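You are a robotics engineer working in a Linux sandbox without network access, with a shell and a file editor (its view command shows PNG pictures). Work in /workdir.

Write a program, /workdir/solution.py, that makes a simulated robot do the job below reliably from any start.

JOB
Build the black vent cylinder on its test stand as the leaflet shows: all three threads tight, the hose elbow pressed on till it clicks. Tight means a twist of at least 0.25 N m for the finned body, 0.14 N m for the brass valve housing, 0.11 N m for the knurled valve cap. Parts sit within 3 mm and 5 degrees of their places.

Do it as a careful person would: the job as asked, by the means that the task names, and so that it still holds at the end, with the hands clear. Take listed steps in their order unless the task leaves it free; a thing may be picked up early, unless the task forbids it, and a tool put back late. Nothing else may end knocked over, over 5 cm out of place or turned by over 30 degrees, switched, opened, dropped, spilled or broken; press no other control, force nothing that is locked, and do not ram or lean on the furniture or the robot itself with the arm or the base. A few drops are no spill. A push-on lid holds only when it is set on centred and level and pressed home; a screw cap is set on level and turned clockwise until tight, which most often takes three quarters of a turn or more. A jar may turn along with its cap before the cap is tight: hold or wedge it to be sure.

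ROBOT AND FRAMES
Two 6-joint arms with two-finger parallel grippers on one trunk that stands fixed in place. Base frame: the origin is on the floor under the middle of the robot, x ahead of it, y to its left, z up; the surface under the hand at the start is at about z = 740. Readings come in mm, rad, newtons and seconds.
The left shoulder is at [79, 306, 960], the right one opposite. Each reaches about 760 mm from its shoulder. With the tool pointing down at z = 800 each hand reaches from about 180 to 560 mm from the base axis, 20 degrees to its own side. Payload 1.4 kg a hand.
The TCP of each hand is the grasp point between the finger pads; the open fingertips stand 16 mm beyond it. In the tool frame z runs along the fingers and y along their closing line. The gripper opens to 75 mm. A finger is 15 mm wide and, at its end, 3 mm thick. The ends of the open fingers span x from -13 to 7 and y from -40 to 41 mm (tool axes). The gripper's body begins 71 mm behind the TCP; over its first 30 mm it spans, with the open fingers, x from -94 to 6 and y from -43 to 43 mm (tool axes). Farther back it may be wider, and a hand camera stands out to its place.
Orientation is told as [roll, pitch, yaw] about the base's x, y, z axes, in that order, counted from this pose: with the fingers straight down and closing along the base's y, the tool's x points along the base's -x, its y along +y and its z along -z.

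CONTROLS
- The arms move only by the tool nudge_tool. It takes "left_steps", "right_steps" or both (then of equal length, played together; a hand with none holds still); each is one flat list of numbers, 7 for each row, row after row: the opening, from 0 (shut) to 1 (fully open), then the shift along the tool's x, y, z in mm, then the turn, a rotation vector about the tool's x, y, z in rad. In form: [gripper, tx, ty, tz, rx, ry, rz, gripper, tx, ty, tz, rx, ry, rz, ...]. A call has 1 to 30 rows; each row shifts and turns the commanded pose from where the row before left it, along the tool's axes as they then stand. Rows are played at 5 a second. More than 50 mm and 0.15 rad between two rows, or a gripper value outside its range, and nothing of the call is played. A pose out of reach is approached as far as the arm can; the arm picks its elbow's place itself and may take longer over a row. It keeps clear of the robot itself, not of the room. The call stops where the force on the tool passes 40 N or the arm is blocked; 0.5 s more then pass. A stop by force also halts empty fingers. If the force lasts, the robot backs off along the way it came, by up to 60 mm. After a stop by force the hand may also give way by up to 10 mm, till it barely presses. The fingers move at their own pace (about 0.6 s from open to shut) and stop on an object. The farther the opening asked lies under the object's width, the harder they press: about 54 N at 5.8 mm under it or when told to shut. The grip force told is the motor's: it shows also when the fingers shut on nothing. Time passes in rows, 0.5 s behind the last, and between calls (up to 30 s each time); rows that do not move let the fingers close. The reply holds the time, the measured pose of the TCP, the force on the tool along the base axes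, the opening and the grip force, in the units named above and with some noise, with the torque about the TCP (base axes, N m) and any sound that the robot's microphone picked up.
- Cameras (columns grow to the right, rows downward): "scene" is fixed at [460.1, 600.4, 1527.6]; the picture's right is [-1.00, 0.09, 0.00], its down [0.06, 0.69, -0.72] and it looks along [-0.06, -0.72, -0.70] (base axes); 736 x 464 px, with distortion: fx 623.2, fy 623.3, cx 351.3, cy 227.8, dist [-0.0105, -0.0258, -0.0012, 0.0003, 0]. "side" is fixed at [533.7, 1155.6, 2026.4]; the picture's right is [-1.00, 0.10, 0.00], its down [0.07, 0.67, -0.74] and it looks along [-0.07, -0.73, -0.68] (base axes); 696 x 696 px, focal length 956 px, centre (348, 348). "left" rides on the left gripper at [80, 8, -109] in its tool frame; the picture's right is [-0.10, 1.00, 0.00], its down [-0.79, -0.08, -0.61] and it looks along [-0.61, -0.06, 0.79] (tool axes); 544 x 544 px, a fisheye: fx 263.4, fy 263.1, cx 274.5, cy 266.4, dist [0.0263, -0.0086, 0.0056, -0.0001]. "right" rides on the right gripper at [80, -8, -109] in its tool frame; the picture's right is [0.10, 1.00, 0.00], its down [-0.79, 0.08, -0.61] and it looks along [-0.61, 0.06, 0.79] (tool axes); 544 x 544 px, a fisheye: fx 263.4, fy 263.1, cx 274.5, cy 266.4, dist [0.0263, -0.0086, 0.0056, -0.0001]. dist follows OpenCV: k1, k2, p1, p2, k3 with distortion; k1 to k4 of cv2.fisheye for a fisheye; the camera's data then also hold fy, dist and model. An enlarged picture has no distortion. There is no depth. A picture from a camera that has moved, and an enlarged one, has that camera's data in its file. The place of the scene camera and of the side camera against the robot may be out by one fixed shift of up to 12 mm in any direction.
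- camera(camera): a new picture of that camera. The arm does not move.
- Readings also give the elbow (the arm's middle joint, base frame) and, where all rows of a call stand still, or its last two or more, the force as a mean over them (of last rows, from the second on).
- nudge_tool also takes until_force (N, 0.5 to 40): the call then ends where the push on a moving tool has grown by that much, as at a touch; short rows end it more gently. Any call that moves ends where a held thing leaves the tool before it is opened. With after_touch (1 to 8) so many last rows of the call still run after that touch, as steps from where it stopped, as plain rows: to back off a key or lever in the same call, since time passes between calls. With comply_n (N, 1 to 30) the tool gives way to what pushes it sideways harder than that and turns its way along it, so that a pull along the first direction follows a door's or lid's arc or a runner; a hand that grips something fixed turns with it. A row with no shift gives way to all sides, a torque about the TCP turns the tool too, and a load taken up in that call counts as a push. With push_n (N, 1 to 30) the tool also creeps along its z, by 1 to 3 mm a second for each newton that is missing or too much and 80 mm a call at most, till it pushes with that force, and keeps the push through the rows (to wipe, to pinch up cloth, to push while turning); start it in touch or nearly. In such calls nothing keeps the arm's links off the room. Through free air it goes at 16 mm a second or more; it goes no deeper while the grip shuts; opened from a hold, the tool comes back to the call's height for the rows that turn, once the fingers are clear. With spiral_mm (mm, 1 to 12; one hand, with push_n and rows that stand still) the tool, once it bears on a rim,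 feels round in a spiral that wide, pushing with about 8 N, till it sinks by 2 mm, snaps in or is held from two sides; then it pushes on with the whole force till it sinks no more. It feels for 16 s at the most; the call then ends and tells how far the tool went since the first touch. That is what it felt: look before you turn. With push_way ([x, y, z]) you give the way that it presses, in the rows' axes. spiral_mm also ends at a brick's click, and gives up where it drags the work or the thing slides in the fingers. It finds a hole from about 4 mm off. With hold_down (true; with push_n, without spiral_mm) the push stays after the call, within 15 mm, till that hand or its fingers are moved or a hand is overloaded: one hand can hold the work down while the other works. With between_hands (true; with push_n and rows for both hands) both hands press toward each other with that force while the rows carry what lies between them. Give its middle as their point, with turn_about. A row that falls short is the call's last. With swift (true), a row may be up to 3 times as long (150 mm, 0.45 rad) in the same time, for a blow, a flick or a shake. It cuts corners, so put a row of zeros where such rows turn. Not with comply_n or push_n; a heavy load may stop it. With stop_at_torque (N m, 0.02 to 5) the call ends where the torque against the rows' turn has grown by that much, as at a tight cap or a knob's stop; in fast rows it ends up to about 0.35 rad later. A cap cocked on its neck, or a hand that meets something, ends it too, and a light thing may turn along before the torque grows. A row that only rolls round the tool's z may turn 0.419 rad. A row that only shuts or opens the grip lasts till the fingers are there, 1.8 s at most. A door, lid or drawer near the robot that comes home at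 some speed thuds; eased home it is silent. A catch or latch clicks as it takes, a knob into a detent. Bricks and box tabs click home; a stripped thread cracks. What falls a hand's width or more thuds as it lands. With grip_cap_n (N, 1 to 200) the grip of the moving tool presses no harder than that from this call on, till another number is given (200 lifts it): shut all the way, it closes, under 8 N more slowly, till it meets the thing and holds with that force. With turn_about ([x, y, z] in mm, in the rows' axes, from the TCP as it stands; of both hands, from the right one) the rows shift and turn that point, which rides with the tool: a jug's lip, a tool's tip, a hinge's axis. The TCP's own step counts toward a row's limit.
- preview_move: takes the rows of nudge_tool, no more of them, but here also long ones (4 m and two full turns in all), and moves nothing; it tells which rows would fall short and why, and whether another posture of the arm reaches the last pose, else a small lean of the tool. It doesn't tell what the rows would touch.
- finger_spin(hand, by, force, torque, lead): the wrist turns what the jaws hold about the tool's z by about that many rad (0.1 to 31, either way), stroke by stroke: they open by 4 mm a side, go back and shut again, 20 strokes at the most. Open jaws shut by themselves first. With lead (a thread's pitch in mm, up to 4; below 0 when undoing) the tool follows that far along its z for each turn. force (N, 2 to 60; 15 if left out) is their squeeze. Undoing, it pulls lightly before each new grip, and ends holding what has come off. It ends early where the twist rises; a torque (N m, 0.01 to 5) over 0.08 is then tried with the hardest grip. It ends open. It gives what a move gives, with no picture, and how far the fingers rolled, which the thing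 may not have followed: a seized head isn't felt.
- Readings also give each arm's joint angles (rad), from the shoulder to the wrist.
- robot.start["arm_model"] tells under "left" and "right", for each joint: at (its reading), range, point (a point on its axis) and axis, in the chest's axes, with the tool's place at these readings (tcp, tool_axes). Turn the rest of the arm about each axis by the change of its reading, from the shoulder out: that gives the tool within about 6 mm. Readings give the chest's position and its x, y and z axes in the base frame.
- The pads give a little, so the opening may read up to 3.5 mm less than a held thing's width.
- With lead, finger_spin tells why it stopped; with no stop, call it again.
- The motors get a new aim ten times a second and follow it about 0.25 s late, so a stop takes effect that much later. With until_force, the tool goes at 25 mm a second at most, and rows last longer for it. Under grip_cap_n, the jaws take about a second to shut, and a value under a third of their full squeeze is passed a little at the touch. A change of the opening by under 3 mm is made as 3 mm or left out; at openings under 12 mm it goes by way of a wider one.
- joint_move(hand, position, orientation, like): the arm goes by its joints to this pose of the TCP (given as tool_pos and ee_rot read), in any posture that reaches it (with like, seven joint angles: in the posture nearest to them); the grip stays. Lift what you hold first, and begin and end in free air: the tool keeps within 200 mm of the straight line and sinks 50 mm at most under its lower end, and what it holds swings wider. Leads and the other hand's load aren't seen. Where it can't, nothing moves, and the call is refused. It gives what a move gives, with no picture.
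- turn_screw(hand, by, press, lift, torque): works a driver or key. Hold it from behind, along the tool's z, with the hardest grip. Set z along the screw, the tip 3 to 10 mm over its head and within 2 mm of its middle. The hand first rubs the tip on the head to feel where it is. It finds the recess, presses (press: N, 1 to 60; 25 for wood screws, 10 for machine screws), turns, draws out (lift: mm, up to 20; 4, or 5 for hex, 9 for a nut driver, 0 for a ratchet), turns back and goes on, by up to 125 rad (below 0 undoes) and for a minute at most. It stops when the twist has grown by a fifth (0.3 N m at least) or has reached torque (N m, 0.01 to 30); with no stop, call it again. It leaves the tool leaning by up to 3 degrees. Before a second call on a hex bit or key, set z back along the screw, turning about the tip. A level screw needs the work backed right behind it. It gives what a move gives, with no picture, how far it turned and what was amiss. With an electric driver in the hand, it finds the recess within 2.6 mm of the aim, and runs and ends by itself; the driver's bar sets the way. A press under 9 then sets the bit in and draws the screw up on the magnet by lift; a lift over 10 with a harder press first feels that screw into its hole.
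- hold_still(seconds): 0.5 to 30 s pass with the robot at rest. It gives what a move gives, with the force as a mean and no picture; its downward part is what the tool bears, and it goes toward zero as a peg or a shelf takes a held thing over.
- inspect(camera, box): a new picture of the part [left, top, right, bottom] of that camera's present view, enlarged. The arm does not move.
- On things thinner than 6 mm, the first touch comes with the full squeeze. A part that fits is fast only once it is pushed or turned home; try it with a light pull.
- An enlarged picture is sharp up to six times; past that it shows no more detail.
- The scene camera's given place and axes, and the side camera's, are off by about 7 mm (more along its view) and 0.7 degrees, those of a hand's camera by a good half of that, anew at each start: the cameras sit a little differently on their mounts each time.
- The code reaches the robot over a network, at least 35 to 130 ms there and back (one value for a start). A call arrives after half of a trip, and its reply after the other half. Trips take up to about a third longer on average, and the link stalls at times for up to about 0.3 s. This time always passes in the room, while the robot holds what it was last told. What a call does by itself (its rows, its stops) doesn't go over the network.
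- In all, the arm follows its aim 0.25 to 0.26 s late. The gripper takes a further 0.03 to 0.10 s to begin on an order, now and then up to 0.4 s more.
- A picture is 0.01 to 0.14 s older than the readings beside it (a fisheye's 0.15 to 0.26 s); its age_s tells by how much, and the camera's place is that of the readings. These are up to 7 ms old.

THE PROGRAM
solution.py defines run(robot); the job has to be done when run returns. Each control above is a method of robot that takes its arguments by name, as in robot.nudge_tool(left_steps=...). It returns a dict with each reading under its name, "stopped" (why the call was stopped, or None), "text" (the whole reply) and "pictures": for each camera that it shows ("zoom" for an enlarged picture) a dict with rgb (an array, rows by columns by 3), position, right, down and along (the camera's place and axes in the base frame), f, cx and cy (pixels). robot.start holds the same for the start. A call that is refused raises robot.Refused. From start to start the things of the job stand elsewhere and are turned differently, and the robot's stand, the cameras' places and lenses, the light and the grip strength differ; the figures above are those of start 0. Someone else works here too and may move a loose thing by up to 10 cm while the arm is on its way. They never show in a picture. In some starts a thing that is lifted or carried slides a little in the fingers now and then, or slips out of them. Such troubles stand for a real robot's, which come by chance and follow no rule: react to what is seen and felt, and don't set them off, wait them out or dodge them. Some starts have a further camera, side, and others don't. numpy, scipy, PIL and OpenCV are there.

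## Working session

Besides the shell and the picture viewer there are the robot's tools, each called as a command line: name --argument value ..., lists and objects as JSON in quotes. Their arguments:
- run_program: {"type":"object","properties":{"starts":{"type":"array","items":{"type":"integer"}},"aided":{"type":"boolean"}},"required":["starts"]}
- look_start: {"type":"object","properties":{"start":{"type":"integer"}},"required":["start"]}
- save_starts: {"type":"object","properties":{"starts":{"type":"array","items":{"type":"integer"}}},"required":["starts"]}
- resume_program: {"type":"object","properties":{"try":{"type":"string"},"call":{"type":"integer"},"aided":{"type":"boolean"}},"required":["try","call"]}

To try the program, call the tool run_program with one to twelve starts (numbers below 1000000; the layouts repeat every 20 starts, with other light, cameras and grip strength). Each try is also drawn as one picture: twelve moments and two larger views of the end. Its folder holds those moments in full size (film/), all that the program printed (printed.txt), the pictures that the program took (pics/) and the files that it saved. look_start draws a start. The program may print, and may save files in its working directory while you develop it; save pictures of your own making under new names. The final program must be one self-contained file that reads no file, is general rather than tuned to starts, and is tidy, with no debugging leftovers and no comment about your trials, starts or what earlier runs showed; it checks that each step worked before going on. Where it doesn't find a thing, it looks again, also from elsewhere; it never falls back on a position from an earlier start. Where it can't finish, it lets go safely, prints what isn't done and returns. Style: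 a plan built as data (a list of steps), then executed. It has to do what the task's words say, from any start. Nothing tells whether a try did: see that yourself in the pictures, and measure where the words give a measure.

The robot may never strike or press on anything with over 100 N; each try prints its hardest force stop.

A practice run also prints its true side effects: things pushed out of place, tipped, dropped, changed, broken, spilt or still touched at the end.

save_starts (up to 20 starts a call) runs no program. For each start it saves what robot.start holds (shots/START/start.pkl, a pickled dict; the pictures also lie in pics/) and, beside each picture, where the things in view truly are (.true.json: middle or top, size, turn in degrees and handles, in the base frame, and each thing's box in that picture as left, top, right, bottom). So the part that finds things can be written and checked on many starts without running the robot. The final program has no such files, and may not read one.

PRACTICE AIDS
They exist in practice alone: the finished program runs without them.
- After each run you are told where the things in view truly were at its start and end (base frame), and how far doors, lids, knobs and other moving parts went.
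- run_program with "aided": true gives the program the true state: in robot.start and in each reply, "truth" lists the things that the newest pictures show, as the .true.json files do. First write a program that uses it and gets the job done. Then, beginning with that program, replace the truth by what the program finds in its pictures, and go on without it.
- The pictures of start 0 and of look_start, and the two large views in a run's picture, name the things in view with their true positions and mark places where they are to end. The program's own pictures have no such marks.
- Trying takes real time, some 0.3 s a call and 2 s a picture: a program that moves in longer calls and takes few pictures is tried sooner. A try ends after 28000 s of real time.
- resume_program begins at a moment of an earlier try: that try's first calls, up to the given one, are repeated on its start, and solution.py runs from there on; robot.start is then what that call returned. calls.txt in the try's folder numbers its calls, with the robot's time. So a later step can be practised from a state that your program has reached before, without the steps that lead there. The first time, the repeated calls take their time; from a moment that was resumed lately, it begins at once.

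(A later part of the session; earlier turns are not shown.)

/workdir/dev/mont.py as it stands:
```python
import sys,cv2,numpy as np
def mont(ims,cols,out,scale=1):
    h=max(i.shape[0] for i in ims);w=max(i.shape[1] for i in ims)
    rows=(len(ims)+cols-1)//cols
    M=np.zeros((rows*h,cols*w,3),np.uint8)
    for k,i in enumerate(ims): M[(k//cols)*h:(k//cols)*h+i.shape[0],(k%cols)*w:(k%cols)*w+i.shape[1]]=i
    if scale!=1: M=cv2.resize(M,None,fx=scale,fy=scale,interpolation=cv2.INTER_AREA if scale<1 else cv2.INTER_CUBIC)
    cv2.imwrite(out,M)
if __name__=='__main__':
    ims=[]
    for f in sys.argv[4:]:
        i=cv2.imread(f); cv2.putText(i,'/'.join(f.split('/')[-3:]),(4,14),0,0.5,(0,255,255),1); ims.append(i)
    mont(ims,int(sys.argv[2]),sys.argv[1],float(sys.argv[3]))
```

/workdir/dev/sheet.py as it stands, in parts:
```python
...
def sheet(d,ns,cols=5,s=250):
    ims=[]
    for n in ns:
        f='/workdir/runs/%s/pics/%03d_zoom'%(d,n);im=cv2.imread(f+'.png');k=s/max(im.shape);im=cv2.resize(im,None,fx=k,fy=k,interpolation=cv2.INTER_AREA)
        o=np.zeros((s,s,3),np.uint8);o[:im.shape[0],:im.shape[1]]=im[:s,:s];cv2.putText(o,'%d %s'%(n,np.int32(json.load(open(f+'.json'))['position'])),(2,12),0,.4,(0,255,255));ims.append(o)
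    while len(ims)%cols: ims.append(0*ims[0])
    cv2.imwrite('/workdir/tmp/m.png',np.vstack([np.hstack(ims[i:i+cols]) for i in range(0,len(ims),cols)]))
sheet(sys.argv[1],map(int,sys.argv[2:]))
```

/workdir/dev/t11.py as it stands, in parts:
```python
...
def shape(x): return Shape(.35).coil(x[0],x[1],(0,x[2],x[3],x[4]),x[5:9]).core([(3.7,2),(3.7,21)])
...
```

```bash
cd /workdir; python - <<'EOF'
import sys;sys.path.insert(0,'dev')
from mont import *
import glob
ims=[]
for n in '0467 0468 0469 0470 0471 0578 0579 0683'.split():
    f=glob.glob(f'runs/046_start409/s{n}_*')[0];i=cv2.imread(f);s=320/max(i.shape[:2]);i=cv2.resize(i,None,fx=s,fy=s,interpolation=cv2.INTER_AREA);cv2.putText(i,f.split('/')[-1],(4,14),0,.45,(0,255,255),1);ims.append(i)
mont(ims,4,'tmp/m.png')
EOF
```

```text
(no output)
```

View /workdir/tmp/m.png

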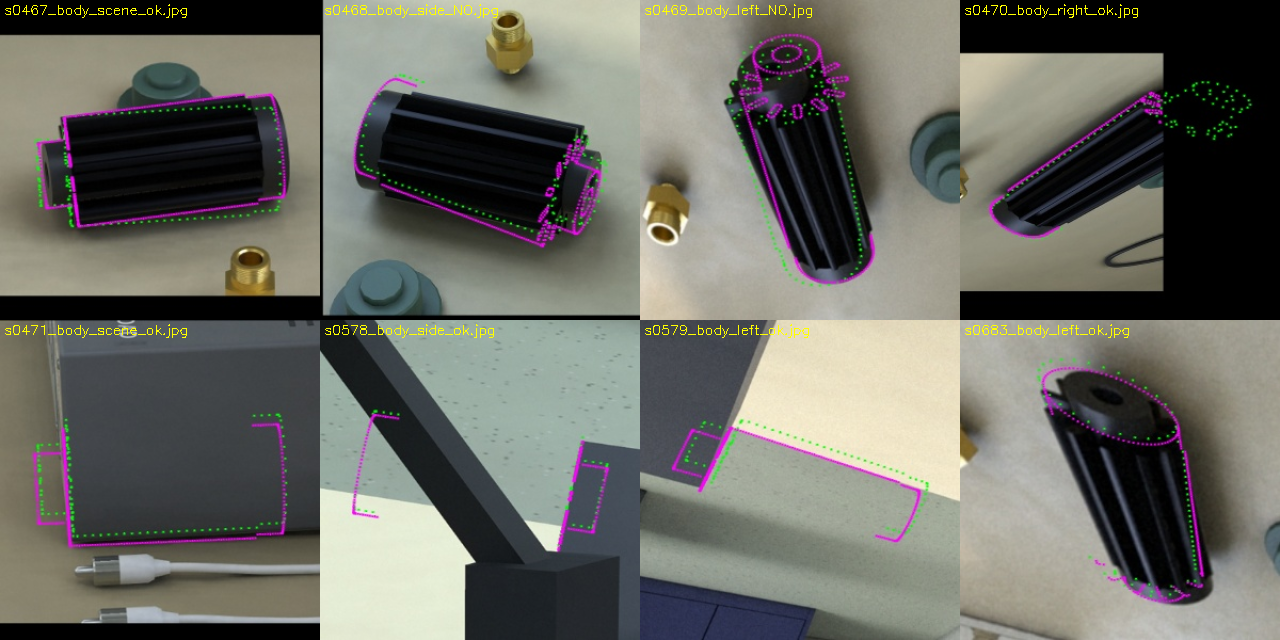

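```bash
cd /workdir; cat src/p*.py > solution.py; cp solution.py tmp/solution_047.py; rm -rf tmp/src_047; cp -r src tmp/src_047; python -c "import solution; print(len(solution.PLAN))"; python -m pyflakes solution.py 2>&1 | head; awk 'length>120' solution.py; grep -nE "open\(|truth|import (os|sys|pickle)|print\(" solution.py; diff tmp/solution_044.py solution.py
```

```text
10
python3.13: No module named pyflakes
2003:        print(f"{title}: {trouble}")
2013:            print("Not done: " + "; ".join(title for title, _ in PLAN[number:]))
2015:    print("The vent cylinder is built.")
729a730
> STRETCHED = .67    # the elbow's angle under which the arm has hardly any reach to spare
880c881,882
<             worst = max(worst, max(18 - room, 0) / 8 + 4 * np.maximum(EASE - play, 0).sum() + .15 * np.abs(q[4:]).sum())
---
>             strain = 4 * np.maximum(EASE - play, 0).sum() + 25 * max(STRETCHED - q[2], 0) + .15 * np.abs(q[4:]).sum()
>             worst = max(worst, max(18 - room, 0) / 8 + strain)
964,965c966,969
<         """Learns from how far the soft joints have come to rest off T."""
<         self.sag = np.clip(self.sag + gain * (self.solve(T) - self.joints.q), -.1, .1)
---
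>         """Learns from how far the soft joints have come to rest off T, unless that stretches the arm out straight."""
>         q = self.solve(T)
>         if q[2] > LOWEST[2]:
>             self.sag = np.clip(self.sag + gain * (q - self.joints.q), -.1, .1)
1383,1384c1387,1388
<                 options.append((efforts[k] + best_spin(arm, thing, choices[k], places, spins)[0],
<                                 Grasp(arm, hold, choices[k])))
---
>                 carrying, _ = best_spin(arm, thing, inv(hold.settled(inv(choices[k]))), places, spins)
>                 options.append((efforts[k] + carrying, Grasp(arm, hold, choices[k])))
1395c1399
<     arm.retreat = arm.goal
---
>     arm.retreat, results = arm.goal, []
1398c1402,1406
<         if not cell.sight(thing, arm.camera) and cell.look(thing) == 0:
---
>         seen = cell.sight(thing, arm.camera)
>         if seen == 0 and not results and not thing.kind.grain:
>             thing.loosen(4 * ON_TABLE)
>         results.append(seen or cell.look(thing))
>         if 0 in results and not (thing.kind.grain and any(results)):
1428c1436
<     arm, thing.hold, thing.taken_from = grasp.arm, grasp.hold, thing.pose()
---
>     arm, thing.hold = grasp.arm, grasp.hold
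1431c1439
<     arm.held = thing
---
>     arm.held, thing.taken_from = thing, thing.pose()
1490c1498
<     """Sets the held thing on a free place of the table: upright if the grasp allows, or else as it was taken."""
---
>     """Sets the held thing on a free place, upright if the grasp allows, or at worst where it was taken."""
1493,1497c1501,1506
<     for posture, spins in ways:
<         for T in free_places(cell, thing, posture, [cell.stand.place()], [arm]):
<             if np.isfinite(best_spin(arm, thing, inv(thing.T), [raised(T, tip_lift(thing)), raised(T, 45)], spins)[0]):
<                 return set_down(arm, T, spins)
<     raise Trouble(f"there is no place for the {thing.name}")
---
>     spots = [(T, spins) for posture, spins in ways
>              for T in free_places(cell, thing, posture, [cell.stand.place()], [arm])]
>     for T, spins in spots:
>         if np.isfinite(best_spin(arm, thing, inv(thing.T), [raised(T, tip_lift(thing)), raised(T, 45)], spins)[0]):
>             return set_down(arm, T, spins)
>     return set_down(arm, thing.taken_from, [0])
1501c1510
<     """Puts a thing on a free place of the table; suits, if given, tells which of its poses there would do."""
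---
>     """Puts a thing on a free place, and tells whether it could; suits, if given, tells which poses would do."""
1504,1505c1513,1517
<     for place, turn in itertools.product(free_places(cell, thing, levelled(thing.pose()), avoid, arms), turns):
<         T = swung(place, apply(place, UP * thing.kind.height / 2), turn)
---
>     spots = free_places(cell, thing, levelled(thing.pose()), avoid, arms)
>     if ways is grasps and not upright(thing.pose()):
>         spots += free_places(cell, thing, np.eye(4), avoid, arms)
>     for spot, turn in itertools.product(spots, turns):
>         T = swung(spot, apply(spot, UP * thing.kind.height / 2), turn)
1512,1513c1524,1526
<                 return take_stock(cell)
<     raise Trouble(f"no hand can move the {thing.name}")
---
>                 take_stock(cell)
>                 return True
>     return False
1613c1626,1627
<             set_aside(cell, thing, way, [cell.nearest_arm(thing)])
---
>             if not set_aside(cell, thing, way, [cell.nearest_arm(thing)]):
>                 raise Trouble(f"no hand can move the {thing.name}")
1936c1950
< RETRIES = 6
---
> RETRIES = 8
```

run_program --starts '[501,502,504,505,507,508,510,511,513,518,536,543]' --aided false

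```text
start 501: the program ran to its end; ended at 1351 s after 1479 calls; force stops 0; side effects: none; picture: runs/047_start501/film.png
truly, at the start (base frame, mm): vent test stand middle [503.0, -128.0, 770.0], turned -144.0 degrees; vent sleeve middle [526.0, 24.0, 776.0], turned -47.0 degrees; sealing washer middle [647.0, 86.0, 764.0], turned 119.0 degrees; valve poppet middle [439.0, -325.0, 753.0], turned 8.0 degrees; valve spring middle [466.0, -46.0, 751.0], turned 107.0 degrees; finned body middle [643.0, -156.0, 801.0], turned -165.0 degrees; brass valve housing middle [435.0, 10.0, 759.0], turned 135.0 degrees; knurled valve cap middle [336.0, -131.0, 757.0], turned -111.0 degrees; hose elbow middle [426.0, -377.0, 751.0], turned 1.0 degrees; valve parts board middle [382.0, -247.0, 753.0], turned -135.0 degrees
truly, at the end (base frame, mm): vent test stand middle [503.0, -128.0, 770.0], turned -144.0 degrees; vent sleeve middle [503.0, -128.0, 796.0], turned -68.0 degrees; sealing washer middle [503.0, -129.0, 820.0], turned 82.0 degrees; valve poppet middle [503.0, -128.0, 972.0], turned 34.0 degrees; valve spring middle [503.0, -129.0, 976.0], turned 138.0 degrees; finned body middle [503.0, -128.0, 883.0], turned -131.0 degrees; brass valve housing middle [503.0, -128.0, 954.0], turned 148.0 degrees; knurled valve cap middle [503.0, -128.0, 984.0], turned -127.0 degrees; hose elbow middle [497.0, -133.0, 1003.0], turned -145.0 degrees; valve parts board middle [382.0, -247.0, 753.0], turned -135.0 degrees
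The vent cylinder is built.

start 502: the program ran to its end; ended at 1432 s after 1495 calls; force stops 0; side effects: none; picture: runs/047_start502/film.png
truly, at the start (base frame, mm): vent test stand middle [472.0, -117.0, 770.0], turned 89.0 degrees; vent sleeve middle [467.0, 103.0, 776.0], turned -104.0 degrees; sealing washer middle [568.0, 77.0, 764.0], turned 180.0 degrees; valve poppet middle [465.0, -36.0, 753.0], turned -163.0 degrees; valve spring middle [613.0, -320.0, 751.0], turned 174.0 degrees; finned body middle [588.0, -74.0, 801.0], turned -151.0 degrees; brass valve housing middle [491.0, 37.0, 759.0], turned 173.0 degrees; knurled valve cap middle [610.0, -281.0, 757.0], turned 124.0 degrees; hose elbow middle [376.0, -292.0, 751.0], turned -154.0 degrees; valve parts board middle [495.0, -305.0, 753.0], turned -90.0 degrees; black coax plug middle [469.0, 397.0, 747.0], turned -90.0 degrees; black coax plug middle [469.0, 453.0, 747.0], turned -90.0 degrees; white coax plug middle [469.0, 487.0, 747.0], turned -90.0 degrees; white coax plug middle [469.0, 543.0, 747.0], turned -90.0 degrees; black coax lead middle [585.0, 424.0, 743.0]; white coax lead middle [585.0, 514.0, 743.0]
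truly, at the end (base frame, mm): vent test stand middle [472.0, -118.0, 770.0], turned 89.0 degrees; vent sleeve middle [472.0, -118.0, 796.0], turned -124.0 degrees; sealing washer middle [472.0, -118.0, 820.0], turned 146.0 degrees; valve poppet middle [472.0, -119.0, 972.0], turned -120.0 degrees; valve spring middle [472.0, -119.0, 976.0], turned 143.0 degrees; finned body middle [472.0, -118.0, 883.0], turned -131.0 degrees; brass valve housing middle [472.0, -118.0, 954.0], turned 179.0 degrees; knurled valve cap middle [472.0, -118.0, 984.0], turned -177.0 degrees; hose elbow middle [473.0, -110.0, 1003.0], turned 89.0 degrees; black coax plug middle [469.0, 397.0, 747.0], turned -90.0 degrees; valve parts board middle [495.0, -305.0, 753.0], turned -90.0 degrees; black coax plug middle [469.0, 453.0, 747.0], turned -90.0 degrees; white coax plug middle [469.0, 487.0, 747.0], turned -90.0 degrees; white coax plug middle [469.0, 543.0, 747.0], turned -90.0 degrees; black coax lead middle [585.0, 424.0, 743.0]; white coax lead middle [585.0, 514.0, 743.0]
press on the hose elbow till it clicks: the elbow is no longer where it was
The vent cylinder is built.

start 504: the program ran to its end; ended at 188 s after 322 calls; force stops 0; side effects: none; picture: runs/047_start504/film.png
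truly, at the start (base frame, mm): vent test stand middle [679.0, -103.0, 770.0], turned -120.0 degrees; vent sleeve middle [534.0, -57.0, 776.0], turned 58.0 degrees; sealing washer middle [734.0, 190.0, 764.0], turned 151.0 degrees; valve poppet middle [361.0, -97.0, 753.0], turned -158.0 degrees; valve spring middle [436.0, -64.0, 751.0], turned 2.0 degrees; finned body middle [477.0, 36.0, 801.0], turned -39.0 degrees; brass valve housing middle [339.0, -153.0, 759.0], turned 116.0 degrees; knurled valve cap middle [489.0, -305.0, 757.0], turned 155.0 degrees; hose elbow middle [421.0, -328.0, 751.0], turned -142.0 degrees; valve parts board middle [382.0, -247.0, 753.0], turned -135.0 degrees
truly, at the end (base frame, mm): vent test stand middle [742.0, -72.0, 770.0], turned -119.0 degrees; vent sleeve middle [446.0, -400.0, 776.0], turned 14.0 degrees; sealing washer middle [734.0, 190.0, 764.0], turned 151.0 degrees; valve poppet middle [361.0, -97.0, 753.0], turned -158.0 degrees; valve spring middle [436.0, -64.0, 751.0], turned 2.0 degrees; finned body middle [477.0, 36.0, 801.0], turned -39.0 degrees; brass valve housing middle [339.0, -153.0, 759.0], turned 116.0 degrees; knurled valve cap middle [489.0, -305.0, 757.0], turned 155.0 degrees; hose elbow middle [421.0, -328.0, 751.0], turned -142.0 degrees; valve parts board middle [382.0, -247.0, 753.0], turned -135.0 degrees
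bring the stand within reach of both hands and slide the sleeve over its pipe: the stand is no longer where it was
bring the stand within reach of both hands and slide the sleeve over its pipe: no hand can take hold of the stand
bring the stand within reach of both hands and slide the sleeve over its pipe: no hand can take hold of the stand
bring the stand within reach of both hands and slide the sleeve over its pipe: no hand can take hold of the stand
bring the stand within reach of both hands and slide the sleeve over its pipe: no hand can take hold of the stand
bring the stand within reach of both hands and slide the sleeve over its pipe: no hand can take hold of the stand
bring the stand within reach of both hands and slide the sleeve over its pipe: no hand can take hold of the stand
bring the stand within reach of both hands and slide the sleeve over its pipe: no hand can take hold of the stand
bring the stand within reach of both hands and slide the sleeve over its pipe: no hand can take hold of the stand
Not done: bring the stand within reach of both hands and slide the sleeve over its pipe; lay the washer over the stud; screw on the finned body; screw in the brass housing; drop in the poppet, head down; set the spring over the poppet; screw on the knurled cap; press on the hose elbow till it clicks; clear the hands

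start 505: the program ran to its end; ended at 1340 s after 1328 calls; force stops 0; side effects: none; picture: runs/047_start505/film.png
truly, at the start (base frame, mm): vent test stand middle [367.0, 144.0, 770.0], turned 85.0 degrees; vent sleeve middle [531.0, 97.0, 776.0], turned 13.0 degrees; sealing washer middle [362.0, 294.0, 764.0], turned -146.0 degrees; valve poppet middle [458.0, 63.0, 753.0], turned -139.0 degrees; valve spring middle [554.0, -171.0, 751.0], turned 112.0 degrees; finned body middle [223.0, 202.0, 801.0], turned -37.0 degrees; brass valve housing middle [504.0, 223.0, 759.0], turned 146.0 degrees; knurled valve cap middle [557.0, -48.0, 757.0], turned 160.0 degrees; hose elbow middle [554.0, -218.0, 751.0], turned 84.0 degrees; washer rest middle [362.0, 294.0, 753.0], turned -56.0 degrees; valve parts board middle [445.0, -155.0, 753.0], turned -90.0 degrees; black coax plug middle [419.0, 547.0, 747.0], turned -90.0 degrees; black coax plug middle [420.0, 603.0, 747.0], turned -90.0 degrees
truly, at the end (base frame, mm): vent test stand middle [367.0, 144.0, 770.0], turned 85.0 degrees; vent sleeve middle [367.0, 145.0, 796.0], turned -5.0 degrees; sealing washer middle [367.0, 144.0, 820.0], turned -178.0 degrees; valve poppet middle [367.0, 145.0, 972.0], turned -169.0 degrees; valve spring middle [367.0, 145.0, 976.0], turned 142.0 degrees; finned body middle [367.0, 145.0, 883.0], turned -51.0 degrees; brass valve housing middle [367.0, 145.0, 954.0], turned -179.0 degrees; knurled valve cap middle [367.0, 145.0, 984.0], turned -154.0 degrees; hose elbow middle [368.0, 153.0, 1003.0], turned 85.0 degrees; washer rest middle [361.0, 293.0, 753.0], turned -56.0 degrees; valve parts board middle [445.0, -155.0, 753.0], turned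 -90.0 degrees; black coax plug middle [419.0, 547.0, 747.0], turned -90.0 degrees; black coax plug middle [420.0, 603.0, 747.0], turned -90.0 degrees; white coax plug middle [420.0, 637.0, 747.0], turned -90.0 degrees
bring the stand within reach of both hands and slide the sleeve over its pipe: the sleeve is no longer where it was
The vent cylinder is built.

start 507: the program ran to its end; ended at 1272 s after 1300 calls; force stops 0; side effects: none; picture: runs/047_start507/film.png
truly, at the start (base frame, mm): vent test stand middle [344.0, 128.0, 770.0], turned -169.0 degrees; vent sleeve middle [301.0, 334.0, 776.0], turned -4.0 degrees; sealing washer middle [511.0, 436.0, 764.0], turned 178.0 degrees; valve poppet middle [562.0, 93.0, 753.0], turned 1.0 degrees; valve spring middle [528.0, -76.0, 751.0], turned -49.0 degrees; finned body middle [439.0, 256.0, 801.0], turned -79.0 degrees; brass valve housing middle [454.0, 149.0, 759.0], turned 175.0 degrees; knurled valve cap middle [560.0, -163.0, 757.0], turned -164.0 degrees; hose elbow middle [462.0, -227.0, 751.0], turned 165.0 degrees; valve parts board middle [445.0, -105.0, 753.0], turned -90.0 degrees; washer rest middle [511.0, 436.0, 753.0], turned -92.0 degrees; vent leaflet middle [729.0, 143.0, 873.0], turned -84.0 degrees; black coax plug middle [420.0, 597.0, 747.0], turned -90.0 degrees
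truly, at the end (base frame, mm): vent test stand middle [344.0, 128.0, 770.0], turned -169.0 degrees; vent sleeve middle [344.0, 129.0, 796.0], turned -57.0 degrees; sealing washer middle [344.0, 129.0, 820.0], turned 125.0 degrees; valve poppet middle [345.0, 129.0, 972.0], turned -16.0 degrees; valve spring middle [344.0, 129.0, 976.0], turned 9.0 degrees; finned body middle [344.0, 129.0, 883.0], turned -107.0 degrees; brass valve housing middle [344.0, 129.0, 954.0], turned -124.0 degrees; knurled valve cap middle [344.0, 129.0, 984.0], turned -106.0 degrees; hose elbow middle [336.0, 127.0, 1003.0], turned -169.0 degrees; washer rest middle [510.0, 436.0, 753.0], turned -92.0 degrees; valve parts board middle [445.0, -105.0, 753.0], turned -90.0 degrees; black coax plug middle [420.0, 597.0, 747.0], turned -90.0 degrees
The vent cylinder is built.

start 508: the program ran to its end; ended at 1245 s after 1290 calls; force stops 0; side effects: none; picture: runs/047_start508/film.png
truly, at the start (base frame, mm): vent test stand middle [479.0, 200.0, 770.0], turned -68.0 degrees; vent sleeve middle [236.0, 128.0, 776.0], turned 76.0 degrees; sealing washer middle [428.0, 409.0, 764.0], turned 172.0 degrees; valve poppet middle [345.0, 125.0, 753.0], turned 107.0 degrees; valve spring middle [543.0, -168.0, 751.0], turned 155.0 degrees; finned body middle [430.0, 510.0, 801.0], turned -128.0 degrees; brass valve housing middle [546.0, 4.0, 759.0], turned 115.0 degrees; knurled valve cap middle [449.0, 63.0, 757.0], turned -31.0 degrees; hose elbow middle [312.0, 37.0, 751.0], turned -158.0 degrees; valve parts board middle [445.0, -105.0, 753.0], turned -90.0 degrees; washer rest middle [428.0, 409.0, 753.0], turned -98.0 degrees
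truly, at the end (base frame, mm): vent test stand middle [420.0, 160.0, 770.0], turned -68.0 degrees; vent sleeve middle [420.0, 161.0, 796.0], turned -31.0 degrees; sealing washer middle [420.0, 161.0, 820.0], turned -174.0 degrees; valve poppet middle [420.0, 161.0, 972.0], turned 79.0 degrees; valve spring middle [421.0, 161.0, 976.0], turned -175.0 degrees; finned body middle [420.0, 161.0, 883.0], turned -155.0 degrees; brass valve housing middle [420.0, 161.0, 954.0], turned 120.0 degrees; knurled valve cap middle [420.0, 161.0, 984.0], turned -16.0 degrees; hose elbow middle [417.0, 168.0, 1003.0], turned 112.0 degrees; washer rest middle [428.0, 409.0, 753.0], turned -98.0 degrees; valve parts board middle [445.0, -105.0, 753.0], turned -90.0 degrees; black coax plug middle [420.0, 597.0, 747.0], turned -90.0 degrees
The vent cylinder is built.

start 510: the program ran to its end; ended at 1160 s after 1234 calls; force stops 0; side effects: none; picture: runs/047_start510/film.png
truly, at the start (base frame, mm): vent test stand middle [337.0, 134.0, 770.0], turned -152.0 degrees; vent sleeve middle [300.0, 319.0, 776.0], turned -111.0 degrees; sealing washer middle [390.0, 316.0, 764.0], turned 169.0 degrees; valve poppet middle [565.0, -88.0, 753.0], turned -79.0 degrees; valve spring middle [507.0, -237.0, 751.0], turned 124.0 degrees; finned body middle [533.0, 413.0, 801.0], turned 92.0 degrees; brass valve housing middle [454.0, 108.0, 759.0], turned 96.0 degrees; knurled valve cap middle [525.0, 145.0, 757.0], turned 16.0 degrees; hose elbow middle [523.0, -187.0, 751.0], turned -128.0 degrees; washer rest middle [390.0, 316.0, 753.0], turned -101.0 degrees; valve parts board middle [445.0, -105.0, 753.0], turned -90.0 degrees; black coax plug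 middle [420.0, 597.0, 747.0], turned -90.0 degrees
truly, at the end (base frame, mm): vent test stand middle [338.0, 134.0, 770.0], turned -152.0 degrees; vent sleeve middle [338.0, 135.0, 796.0], turned -145.0 degrees; sealing washer middle [338.0, 135.0, 820.0], turned 136.0 degrees; valve poppet middle [337.0, 135.0, 972.0], turned -38.0 degrees; valve spring middle [337.0, 135.0, 976.0], turned -178.0 degrees; finned body middle [338.0, 135.0, 883.0], turned 50.0 degrees; brass valve housing middle [338.0, 135.0, 954.0], turned 59.0 degrees; knurled valve cap middle [338.0, 135.0, 984.0], turned 16.0 degrees; hose elbow middle [330.0, 131.0, 1003.0], turned -152.0 degrees; washer rest middle [390.0, 316.0, 753.0], turned -101.0 degrees; valve parts board middle [445.0, -105.0, 753.0], turned -90.0 degrees; black coax plug middle [420.0, 597.0, 747.0], turned -90.0 degrees
The vent cylinder is built.

start 511: the program ran to its end; ended at 1684 s after 1860 calls; force stops 0; side effects: none; picture: runs/047_start511/film.png
truly, at the start (base frame, mm): vent test stand middle [484.0, 294.0, 770.0], turned -103.0 degrees; vent sleeve middle [417.0, 512.0, 776.0], turned 56.0 degrees; sealing washer middle [302.0, 598.0, 764.0], turned -167.0 degrees; valve poppet middle [492.0, 393.0, 753.0], turned 28.0 degrees; valve spring middle [559.0, 142.0, 751.0], turned -151.0 degrees; finned body middle [288.0, 411.0, 801.0], turned 70.0 degrees; brass valve housing middle [546.0, 480.0, 759.0], turned -163.0 degrees; knurled valve cap middle [323.0, 161.0, 757.0], turned -137.0 degrees; hose elbow middle [554.0, 79.0, 751.0], turned 117.0 degrees; valve parts board middle [445.0, 95.0, 753.0], turned -90.0 degrees; washer rest middle [302.0, 598.0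, 753.0], turned -77.0 degrees; vent leaflet middle [719.0, 472.0, 873.0], turned -81.0 degrees
truly, at the end (base frame, mm): vent test stand middle [377.0, 263.0, 770.0], turned -105.0 degrees; vent sleeve middle [377.0, 263.0, 796.0], turned 37.0 degrees; sealing washer middle [378.0, 263.0, 820.0], turned 130.0 degrees; valve poppet middle [377.0, 264.0, 972.0], turned -69.0 degrees; valve spring middle [378.0, 263.0, 976.0], turned -137.0 degrees; finned body middle [377.0, 263.0, 883.0], turned 47.0 degrees; brass valve housing middle [377.0, 263.0, 954.0], turned -150.0 degrees; knurled valve cap middle [377.0, 263.0, 984.0], turned -92.0 degrees; hose elbow middle [375.0, 256.0, 1003.0], turned -105.0 degrees; valve parts board middle [445.0, 95.0, 753.0], turned -90.0 degrees; washer rest middle [302.0, 598.0, 753.0], turned -77.0 degrees
drop in the poppet, head down: the poppet does not go onto the housing
drop in the poppet, head down: the poppet does not sit in its place
drop in the poppet, head down: the left hand does not get to its place
The vent cylinder is built.

start 513: the program ran to its end; ended at 1248 s after 1385 calls; force stops 0; side effects: none; picture: runs/047_start513/film.png
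truly, at the start (base frame, mm): vent test stand middle [531.0, 7.0, 770.0], turned 8.0 degrees; vent sleeve middle [498.0, 188.0, 776.0], turned 76.0 degrees; sealing washer middle [448.0, 326.0, 764.0], turned 143.0 degrees; valve poppet middle [636.0, -331.0, 753.0], turned 103.0 degrees; valve spring middle [443.0, -145.0, 751.0], turned 160.0 degrees; finned body middle [619.0, 210.0, 801.0], turned 95.0 degrees; brass valve housing middle [644.0, -114.0, 759.0], turned 17.0 degrees; knurled valve cap middle [421.0, 94.0, 757.0], turned -105.0 degrees; hose elbow middle [431.0, -282.0, 751.0], turned -23.0 degrees; washer rest middle [448.0, 326.0, 753.0], turned -127.0 degrees; valve parts board middle [545.0, -205.0, 753.0], turned -90.0 degrees
truly, at the end (base frame, mm): vent test stand middle [408.0, -67.0, 770.0], turned 8.0 degrees; vent sleeve middle [409.0, -67.0, 796.0], turned 38.0 degrees; sealing washer middle [409.0, -67.0, 820.0], turned 89.0 degrees; valve poppet middle [409.0, -67.0, 972.0], turned 133.0 degrees; valve spring middle [409.0, -68.0, 976.0], turned 131.0 degrees; finned body middle [409.0, -67.0, 883.0], turned 73.0 degrees; brass valve housing middle [409.0, -67.0, 954.0], turned 55.0 degrees; knurled valve cap middle [409.0, -67.0, 984.0], turned -92.0 degrees; hose elbow middle [417.0, -66.0, 1003.0], turned 7.0 degrees; washer rest middle [447.0, 326.0, 753.0], turned -126.0 degrees; black coax plug middle [519.0, 497.0, 747.0], turned -90.0 degrees; valve parts board middle [545.0, -205.0, 753.0], turned -90.0 degrees; black coax plug middle [519.0, 553.0, 747.0], turned -90.0 degrees
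The vent cylinder is built.

start 518: the program ran to its end; ended at 1416 s after 1534 calls; force stops 0; side effects: none; picture: runs/047_start518/film.png
truly, at the start (base frame, mm): vent test stand middle [560.0, 209.0, 770.0], turned -95.0 degrees; vent sleeve middle [389.0, 134.0, 776.0], turned 127.0 degrees; sealing washer middle [540.0, 328.0, 764.0], turned 150.0 degrees; valve poppet middle [463.0, 35.0, 753.0], turned -34.0 degrees; valve spring middle [425.0, -100.0, 751.0], turned -10.0 degrees; finned body middle [331.0, 277.0, 801.0], turned -115.0 degrees; brass valve housing middle [695.0, -38.0, 759.0], turned 30.0 degrees; knurled valve cap middle [485.0, -228.0, 757.0], turned -27.0 degrees; hose elbow middle [646.0, -189.0, 751.0], turned -150.0 degrees; valve parts board middle [545.0, -105.0, 753.0], turned -90.0 degrees; washer rest middle [540.0, 328.0, 753.0], turned -120.0 degrees
truly, at the end (base frame, mm): vent test stand middle [506.0, 142.0, 770.0], turned -94.0 degrees; vent sleeve middle [506.0, 142.0, 796.0], turned 122.0 degrees; sealing washer middle [507.0, 142.0, 820.0], turned 114.0 degrees; valve poppet middle [507.0, 143.0, 972.0], turned -19.0 degrees; valve spring middle [507.0, 143.0, 976.0], turned 20.0 degrees; finned body middle [506.0, 142.0, 883.0], turned -106.0 degrees; brass valve housing middle [506.0, 142.0, 954.0], turned 59.0 degrees; knurled valve cap middle [506.0, 142.0, 984.0], turned 48.0 degrees; hose elbow middle [506.0, 134.0, 1003.0], turned -94.0 degrees; washer rest middle [539.0, 328.0, 753.0], turned -119.0 degrees; valve parts board middle [545.0, -105.0, 753.0], turned -90.0 degrees
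The vent cylinder is built.

start 536: the program ran to its end; ended at 1301 s after 1340 calls; force stops 0; side effects: none; picture: runs/047_start536/film.png
truly, at the start (base frame, mm): vent test stand middle [511.0, -44.0, 770.0], turned 8.0 degrees; vent sleeve middle [685.0, 335.0, 776.0], turned -157.0 degrees; sealing washer middle [436.0, 347.0, 764.0], turned 160.0 degrees; valve poppet middle [578.0, -234.0, 753.0], turned 24.0 degrees; valve spring middle [370.0, -169.0, 751.0], turned -53.0 degrees; finned body middle [409.0, 192.0, 801.0], turned -102.0 degrees; brass valve housing middle [446.0, 93.0, 759.0], turned -142.0 degrees; knurled valve cap middle [574.0, 124.0, 757.0], turned -75.0 degrees; hose elbow middle [387.0, -116.0, 751.0], turned 81.0 degrees; valve parts board middle [495.0, -205.0, 753.0], turned -90.0 degrees; black coax plug middle [469.0, 497.0, 747.0], turned -90.0 degrees; washer rest middle [436.0, 347.0, 753.0], turned -110.0 degrees; black coax plug middle [469.0, 553.0, 747.0], turned -90.0 degrees; white coax plug middle [470.0, 587.0, 747.0], turned -90.0 degrees; white coax plug middle [470.0, 643.0, 747.0], turned -90.0 degrees; black coax lead middle [585.0, 524.0, 743.0]
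truly, at the end (base frame, mm): vent test stand middle [392.0, -23.0, 770.0], turned 3.0 degrees; vent sleeve middle [392.0, -24.0, 796.0], turned 151.0 degrees; sealing washer middle [392.0, -23.0, 820.0], turned 108.0 degrees; valve poppet middle [392.0, -24.0, 972.0], turned 72.0 degrees; valve spring middle [392.0, -24.0, 976.0], turned -21.0 degrees; finned body middle [392.0, -24.0, 883.0], turned -121.0 degrees; brass valve housing middle [392.0, -24.0, 954.0], turned -139.0 degrees; knurled valve cap middle [392.0, -24.0, 984.0], turned -76.0 degrees; hose elbow middle [400.0, -23.0, 1003.0], turned 3.0 degrees; washer rest middle [435.0, 346.0, 753.0], turned -110.0 degrees; valve parts board middle [495.0, -205.0, 753.0], turned -90.0 degrees; black coax plug middle [469.0, 497.0, 747.0], turned -90.0 degrees; black coax plug middle [469.0, 553.0, 747.0], turned -90.0 degrees; white coax plug middle [470.0, 587.0, 747.0], turned -90.0 degrees
The vent cylinder is built.

start 543: the program ran to its end; ended at 1507 s after 1586 calls; force stops 0; side effects: none; picture: runs/047_start543/film.png
truly, at the start (base frame, mm): vent test stand middle [665.0, -109.0, 770.0], turned 71.0 degrees; vent sleeve middle [355.0, -213.0, 776.0], turned -13.0 degrees; sealing washer middle [463.0, 69.0, 764.0], turned -170.0 degrees; valve poppet middle [506.0, -532.0, 753.0], turned 172.0 degrees; valve spring middle [462.0, -237.0, 751.0], turned 73.0 degrees; finned body middle [624.0, 26.0, 801.0], turned -11.0 degrees; brass valve housing middle [475.0, -132.0, 759.0], turned -149.0 degrees; knurled valve cap middle [572.0, -240.0, 757.0], turned 12.0 degrees; hose elbow middle [665.0, -233.0, 751.0], turned -168.0 degrees; washer rest middle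 [463.0, 69.0, 753.0], turned -80.0 degrees; valve parts board middle [545.0, -405.0, 753.0], turned -90.0 degrees; black coax plug middle [519.0, 297.0, 747.0], turned -90.0 degrees
truly, at the end (base frame, mm): vent test stand middle [439.0, -112.0, 770.0], turned 74.0 degrees; vent sleeve middle [439.0, -113.0, 796.0], turned -10.0 degrees; sealing washer middle [439.0, -113.0, 820.0], turned 163.0 degrees; valve poppet middle [439.0, -113.0, 972.0], turned -125.0 degrees; valve spring middle [439.0, -113.0, 976.0], turned 85.0 degrees; finned body middle [439.0, -113.0, 883.0], turned -43.0 degrees; brass valve housing middle [439.0, -113.0, 954.0], turned -135.0 degrees; knurled valve cap middle [439.0, -113.0, 984.0], turned 148.0 degrees; hose elbow middle [441.0, -105.0, 1003.0], turned 75.0 degrees; black coax plug middle [519.0, 297.0, 747.0], turned -90.0 degrees; black coax plug middle [519.0, 353.0, 747.0], turned -90.0 degrees; white coax plug middle [519.0, 387.0, 747.0], turned -90.0 degrees; white coax plug middle [519.0, 443.0, 747.0], turned -90.0 degrees; valve parts board middle [545.0, -405.0, 753.0], turned -90.0 degrees; washer rest middle [463.0, 69.0, 753.0], turned -80.0 degrees; test load middle [610.0, 530.0, 791.0], turned -90.0 degrees
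screw on the knurled cap: the cap is no longer where it was
The vent cylinder is built.
```

```bash
cd /workdir; cat dev/rec.py dev/sheet.py; sed -n 1,5p runs/047_start508/calls.txt | cut -c1-200; ls runs/047_start508 | head; ls runs/047_start508/pics | wc -l;  ls runs/047_start508/pics | sed -n '1,12p'
```

```text
import sys,glob
def calls(d):
    C=[(int(l.split()[0]),float(l.split()[1]),l.split()[3]) for l in open('/workdir/runs/'+d+'/calls.txt')]
    pics=sorted(glob.glob('/workdir/runs/'+d+'/pics/*_zoom.png'),key=lambda f:int(f.split('/')[-1].split('_')[0]))
    return C,dict(zip([c[0] for c in C if c[2]=='inspect'],pics))
if __name__=='__main__':
    C,P=calls(sys.argv[1])
    if len(sys.argv)==2:
        print(sys.argv[1],[(b[0],b[1],round(b[1]-a[1],1)) for a,b,c in zip(C,C[1:],C[2:]) if b[2]=='hold_still' and c[2]!='inspect' and b[1]-a[1]>1.5])
    else:
        print('; '.join('%d %.0f %s'%(n,t,P[n].split('/')[-1][:-9] if n in P else k[0]) for n,t,k in C[int(sys.argv[2])-1:int(sys.argv[3])]))
import cv2,numpy as np,json,sys
def sheet(d,ns,cols=5,s=250):
    ims=[]
    for n in ns:
        f='/workdir/runs/%s/pics/%03d_zoom'%(d,n);im=cv2.imread(f+'.png');k=s/max(im.shape);im=cv2.resize(im,None,fx=k,fy=k,interpolation=cv2.INTER_AREA)
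        o=np.zeros((s,s,3),np.uint8);o[:im.shape[0],:im.shape[1]]=im[:s,:s];cv2.putText(o,'%d %s'%(n,np.int32(json.load(open(f+'.json'))['position'])),(2,12),0,.4,(0,255,255));ims.append(o)
    while len(ims)%cols: ims.append(0*ims[0])
    cv2.imwrite('/workdir/tmp/m.png',np.vstack([np.hstack(ims[i:i+cols]) for i in range(0,len(ims),cols)]))
sheet(sys.argv[1],map(int,sys.argv[2:]))
1 2.5 s nudge_tool
2 5.9 s nudge_tool
3 6.9 s hold_still
4 7.0 s camera
5 7.2 s inspect
calls.txt
film
film.png
pics
printed.txt
solution.py
1200
000_left.json
000_left.png
000_right.json
000_right.png
000_scene.json
000_scene.png
000_side.json
000_side.png
005_scene.json
005_scene.png
006_zoom.json
006_zoom.png
```

View /workdir/runs/047_start508/film.png

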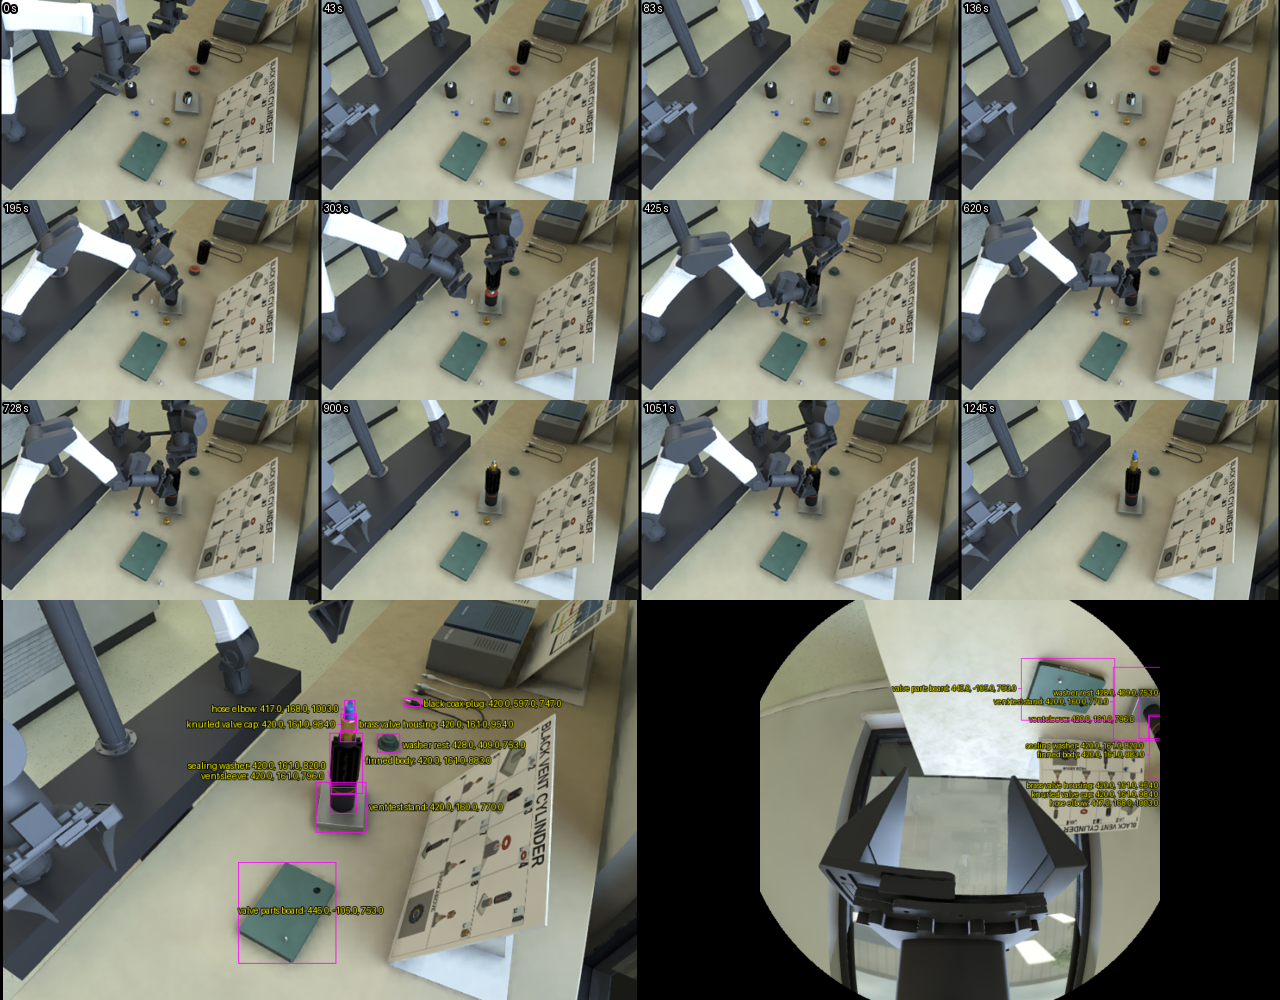

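```bash
cd /workdir; python dev/rec.py 047_start508 100 200; echo; python dev/rec.py 047_start508 1130 1290; cat runs/047_start508/pics/006_zoom.json
```

```text
100 73 111; 101 73 112; 102 74 113; 103 74 114; 104 74 115; 105 74 116; 106 74 117; 107 74 118; 108 74 119; 109 74 120; 110 74 121; 111 75 122; 112 75 123; 113 75 124; 114 76 125; 115 76 126; 116 76 127; 117 77 128; 118 78 129; 119 78 131; 120 79 132; 121 79 133; 122 79 134; 123 80 135; 124 80 136; 125 80 137; 126 81 138; 127 81 139; 128 81 140; 129 81 141; 130 82 142; 131 82 143; 132 82 144; 133 82 145; 134 82 146; 135 83 147; 136 83 148; 137 83 149; 138 83 150; 139 83 151; 140 83 153; 141 83 154; 142 84 155; 143 84 156; 144 84 157; 145 84 158; 146 85 159; 147 86 160; 148 86 161; 149 86 162; 150 87 163; 151 88 164; 152 88 165; 153 88 166; 154 88 167; 155 88 169; 156 88 170; 157 89 171; 158 89 172; 159 89 173; 160 89 174; 161 89 175; 162 89 176; 163 90 177; 164 90 178; 165 92 n; 166 96 n; 167 97 h; 168 97 183; 169 98 n; 170 99 n; 171 100 h; 172 100 187; 173 102 n; 174 103 h; 175 103 191; 176 104 n; 177 105 n; 178 106 n; 179 107 n; 180 108 n; 181 109 n; 182 110 n; 183 111 n; 184 112 n; 185 113 n; 186 115 n; 187 116 n; 188 117 n; 189 118 n; 190 119 n; 191 121 n; 192 122 n; 193 123 n; 194 125 n; 195 128 n; 196 130 h; 197 130 217; 198 130 218; 199 130 219; 200 130 220

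1130 1080 n; 1131 1082 n; 1132 1083 n; 1133 1085 n; 1134 1086 n; 1135 1088 n; 1136 1089 n; 1137 1090 n; 1138 1091 n; 1139 1095 n; 1140 1096 h; 1141 1096 1199; 1142 1097 n; 1143 1098 n; 1144 1100 n; 1145 1101 n; 1146 1102 n; 1147 1104 n; 1148 1105 n; 1149 1107 n; 1150 1108 n; 1151 1109 n; 1152 1110 n; 1153 1114 n; 1154 1115 h; 1155 1115 1214; 1156 1116 n; 1157 1117 n; 1158 1118 n; 1159 1120 n; 1160 1121 n; 1161 1122 n; 1162 1124 n; 1163 1125 n; 1164 1126 n; 1165 1127 n; 1166 1128 n; 1167 1129 n; 1168 1130 n; 1169 1131 n; 1170 1133 n; 1171 1134 n; 1172 1135 n; 1173 1137 n; 1174 1138 h; 1175 1138 1234; 1176 1139 1235; 1177 1139 1236; 1178 1139 1237; 1179 1139 1238; 1180 1139 1239; 1181 1139 1240; 1182 1140 1241; 1183 1142 n; 1184 1147 n; 1185 1148 h; 1186 1148 1245; 1187 1149 1246; 1188 1149 1247; 1189 1149 1248; 1190 1151 n; 1191 1156 n; 1192 1157 h; 1193 1157 1252; 1194 1158 n; 1195 1159 h; 1196 1159 1255; 1197 1161 n; 1198 1162 h; 1199 1162 1258; 1200 1163 n; 1201 1164 n; 1202 1165 n; 1203 1166 n; 1204 1168 n; 1205 1169 h; 1206 1169 1266; 1207 1174 n; 1208 1178 n; 1209 1179 h; 1210 1179 1270; 1211 1180 1271; 1212 1180 1272; 1213 1180 1273; 1214 1180 1274; 1215 1180 1275; 1216 1181 n; 1217 1182 n; 1218 1184 n; 1219 1184 n; 1220 1186 n; 1221 1186 h; 1222 1187 1282; 1223 1187 1283; 1224 1187 1284; 1225 1187 1285; 1226 1187 1286; 1227 1188 n; 1228 1189 n; 1229 1190 n; 1230 1191 h; 1231 1191 1291; 1232 1192 1292; 1233 1192 1293; 1234 1192 1294; 1235 1192 1295; 1236 1193 n; 1237 1194 n; 1238 1195 n; 1239 1196 n; 1240 1198 n; 1241 1199 h; 1242 1199 1302; 1243 1199 1303; 1244 1199 1304; 1245 1199 1305; 1246 1199 1306; 1247 1200 n; 1248 1202 n; 1249 1203 n; 1250 1204 h; 1251 1204 1311; 1252 1204 1312; 1253 1204 1313; 1254 1205 1314; 1255 1205 1315; 1256 1205 1316; 1257 1208 n; 1258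 1213 n; 1259 1214 h; 1260 1214 1320; 1261 1214 1321; 1262 1218 n; 1263 1219 h; 1264 1219 1324; 1265 1220 n; 1266 1221 h; 1267 1221 1327; 1268 1222 n; 1269 1223 n; 1270 1224 h; 1271 1224 1331; 1272 1226 n; 1273 1227 n; 1274 1228 h; 1275 1228 1336; 1276 1228 1337; 1277 1228 1338; 1278 1229 n; 1279 1230 n; 1280 1231 n; 1281 1232 n; 1282 1233 n; 1283 1234 n; 1284 1235 n; 1285 1236 n; 1286 1238 n; 1287 1239 n; 1288 1240 n; 1289 1242 n; 1290 1245 n
{"position": [658.7, -414.7, 1467.8], "right": [0.8659, 0.5002, 0.0], "down": [0.372, -0.6439, -0.6686], "along": [-0.3345, 0.5789, -0.7436], "f": 4640.9, "cx": -527.3, "cy": 865.5, "age_s": 0.038}
```

```bash
cd /workdir; python dev/sheet.py 047_start508 165 166 167 169 170 171 1246 1247 1248 1320 1321 1245; grep -n "def sample" -B14 -A16 src/p3*.py
```

```text
75-            return view
76-        size = int(kind.grain / 2 * view.focal[0] / distance) * 2 + 1
77-        if ("texture", size) not in view.cache:
78-            disc, grey = cv2.getStructuringElement(cv2.MORPH_ELLIPSE, (size, size)), view.smooth(.5).mean(2)
79-            closed, opened = (cv2.morphologyEx(grey, way, disc) for way in (cv2.MORPH_CLOSE, cv2.MORPH_OPEN))
80-            texture = view.cache["texture", size] = copy.copy(view)
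81-            texture.rgb, texture.cache = np.dstack(3 * [closed - opened]), {}
82-        return view.cache["texture", size]
83-
84-    def smooth(self, sigma):
85-        if sigma not in self.cache:
86-            self.cache[sigma] = cv2.GaussianBlur(16 * np.sqrt(self.rgb.astype(np.float32) + 10), (0, 0), sigma)
87-        return self.cache[sigma]
88-
89:    def sample(self, pixels, sigma):
90-        """Smoothed colours at a two-dimensional array of pixels."""
91-        return cv2.remap(self.smooth(sigma), pixels.astype(np.float32), None, cv2.INTER_LINEAR,
92-                         borderMode=cv2.BORDER_REPLICATE)
93-
94-    def directions(self):
95-        """The direction of the edge at each pixel, as a doubled angle weighted by its clearness."""
96-        if "directions" not in self.cache:
97-            gx, gy = (cv2.Scharr(self.smooth(.8), -1, *order) / 32 for order in ((1, 0), (0, 1)))
98-            xx, yy, xy = (gx * gx).sum(2), (gy * gy).sum(2), (gx * gy).sum(2)
99-            norm = .6 * (xx + yy + cv2.GaussianBlur(xx + yy, (0, 0), 2)) + 8
100-            self.cache["directions"] = np.dstack([(xx - yy) / norm, 2 * xy / norm])
101-        return self.cache["directions"]
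102-
103-    def tinted(self, colour):
104-        """Where the picture has a colour."""
105-        if colour not in self.cache:
```

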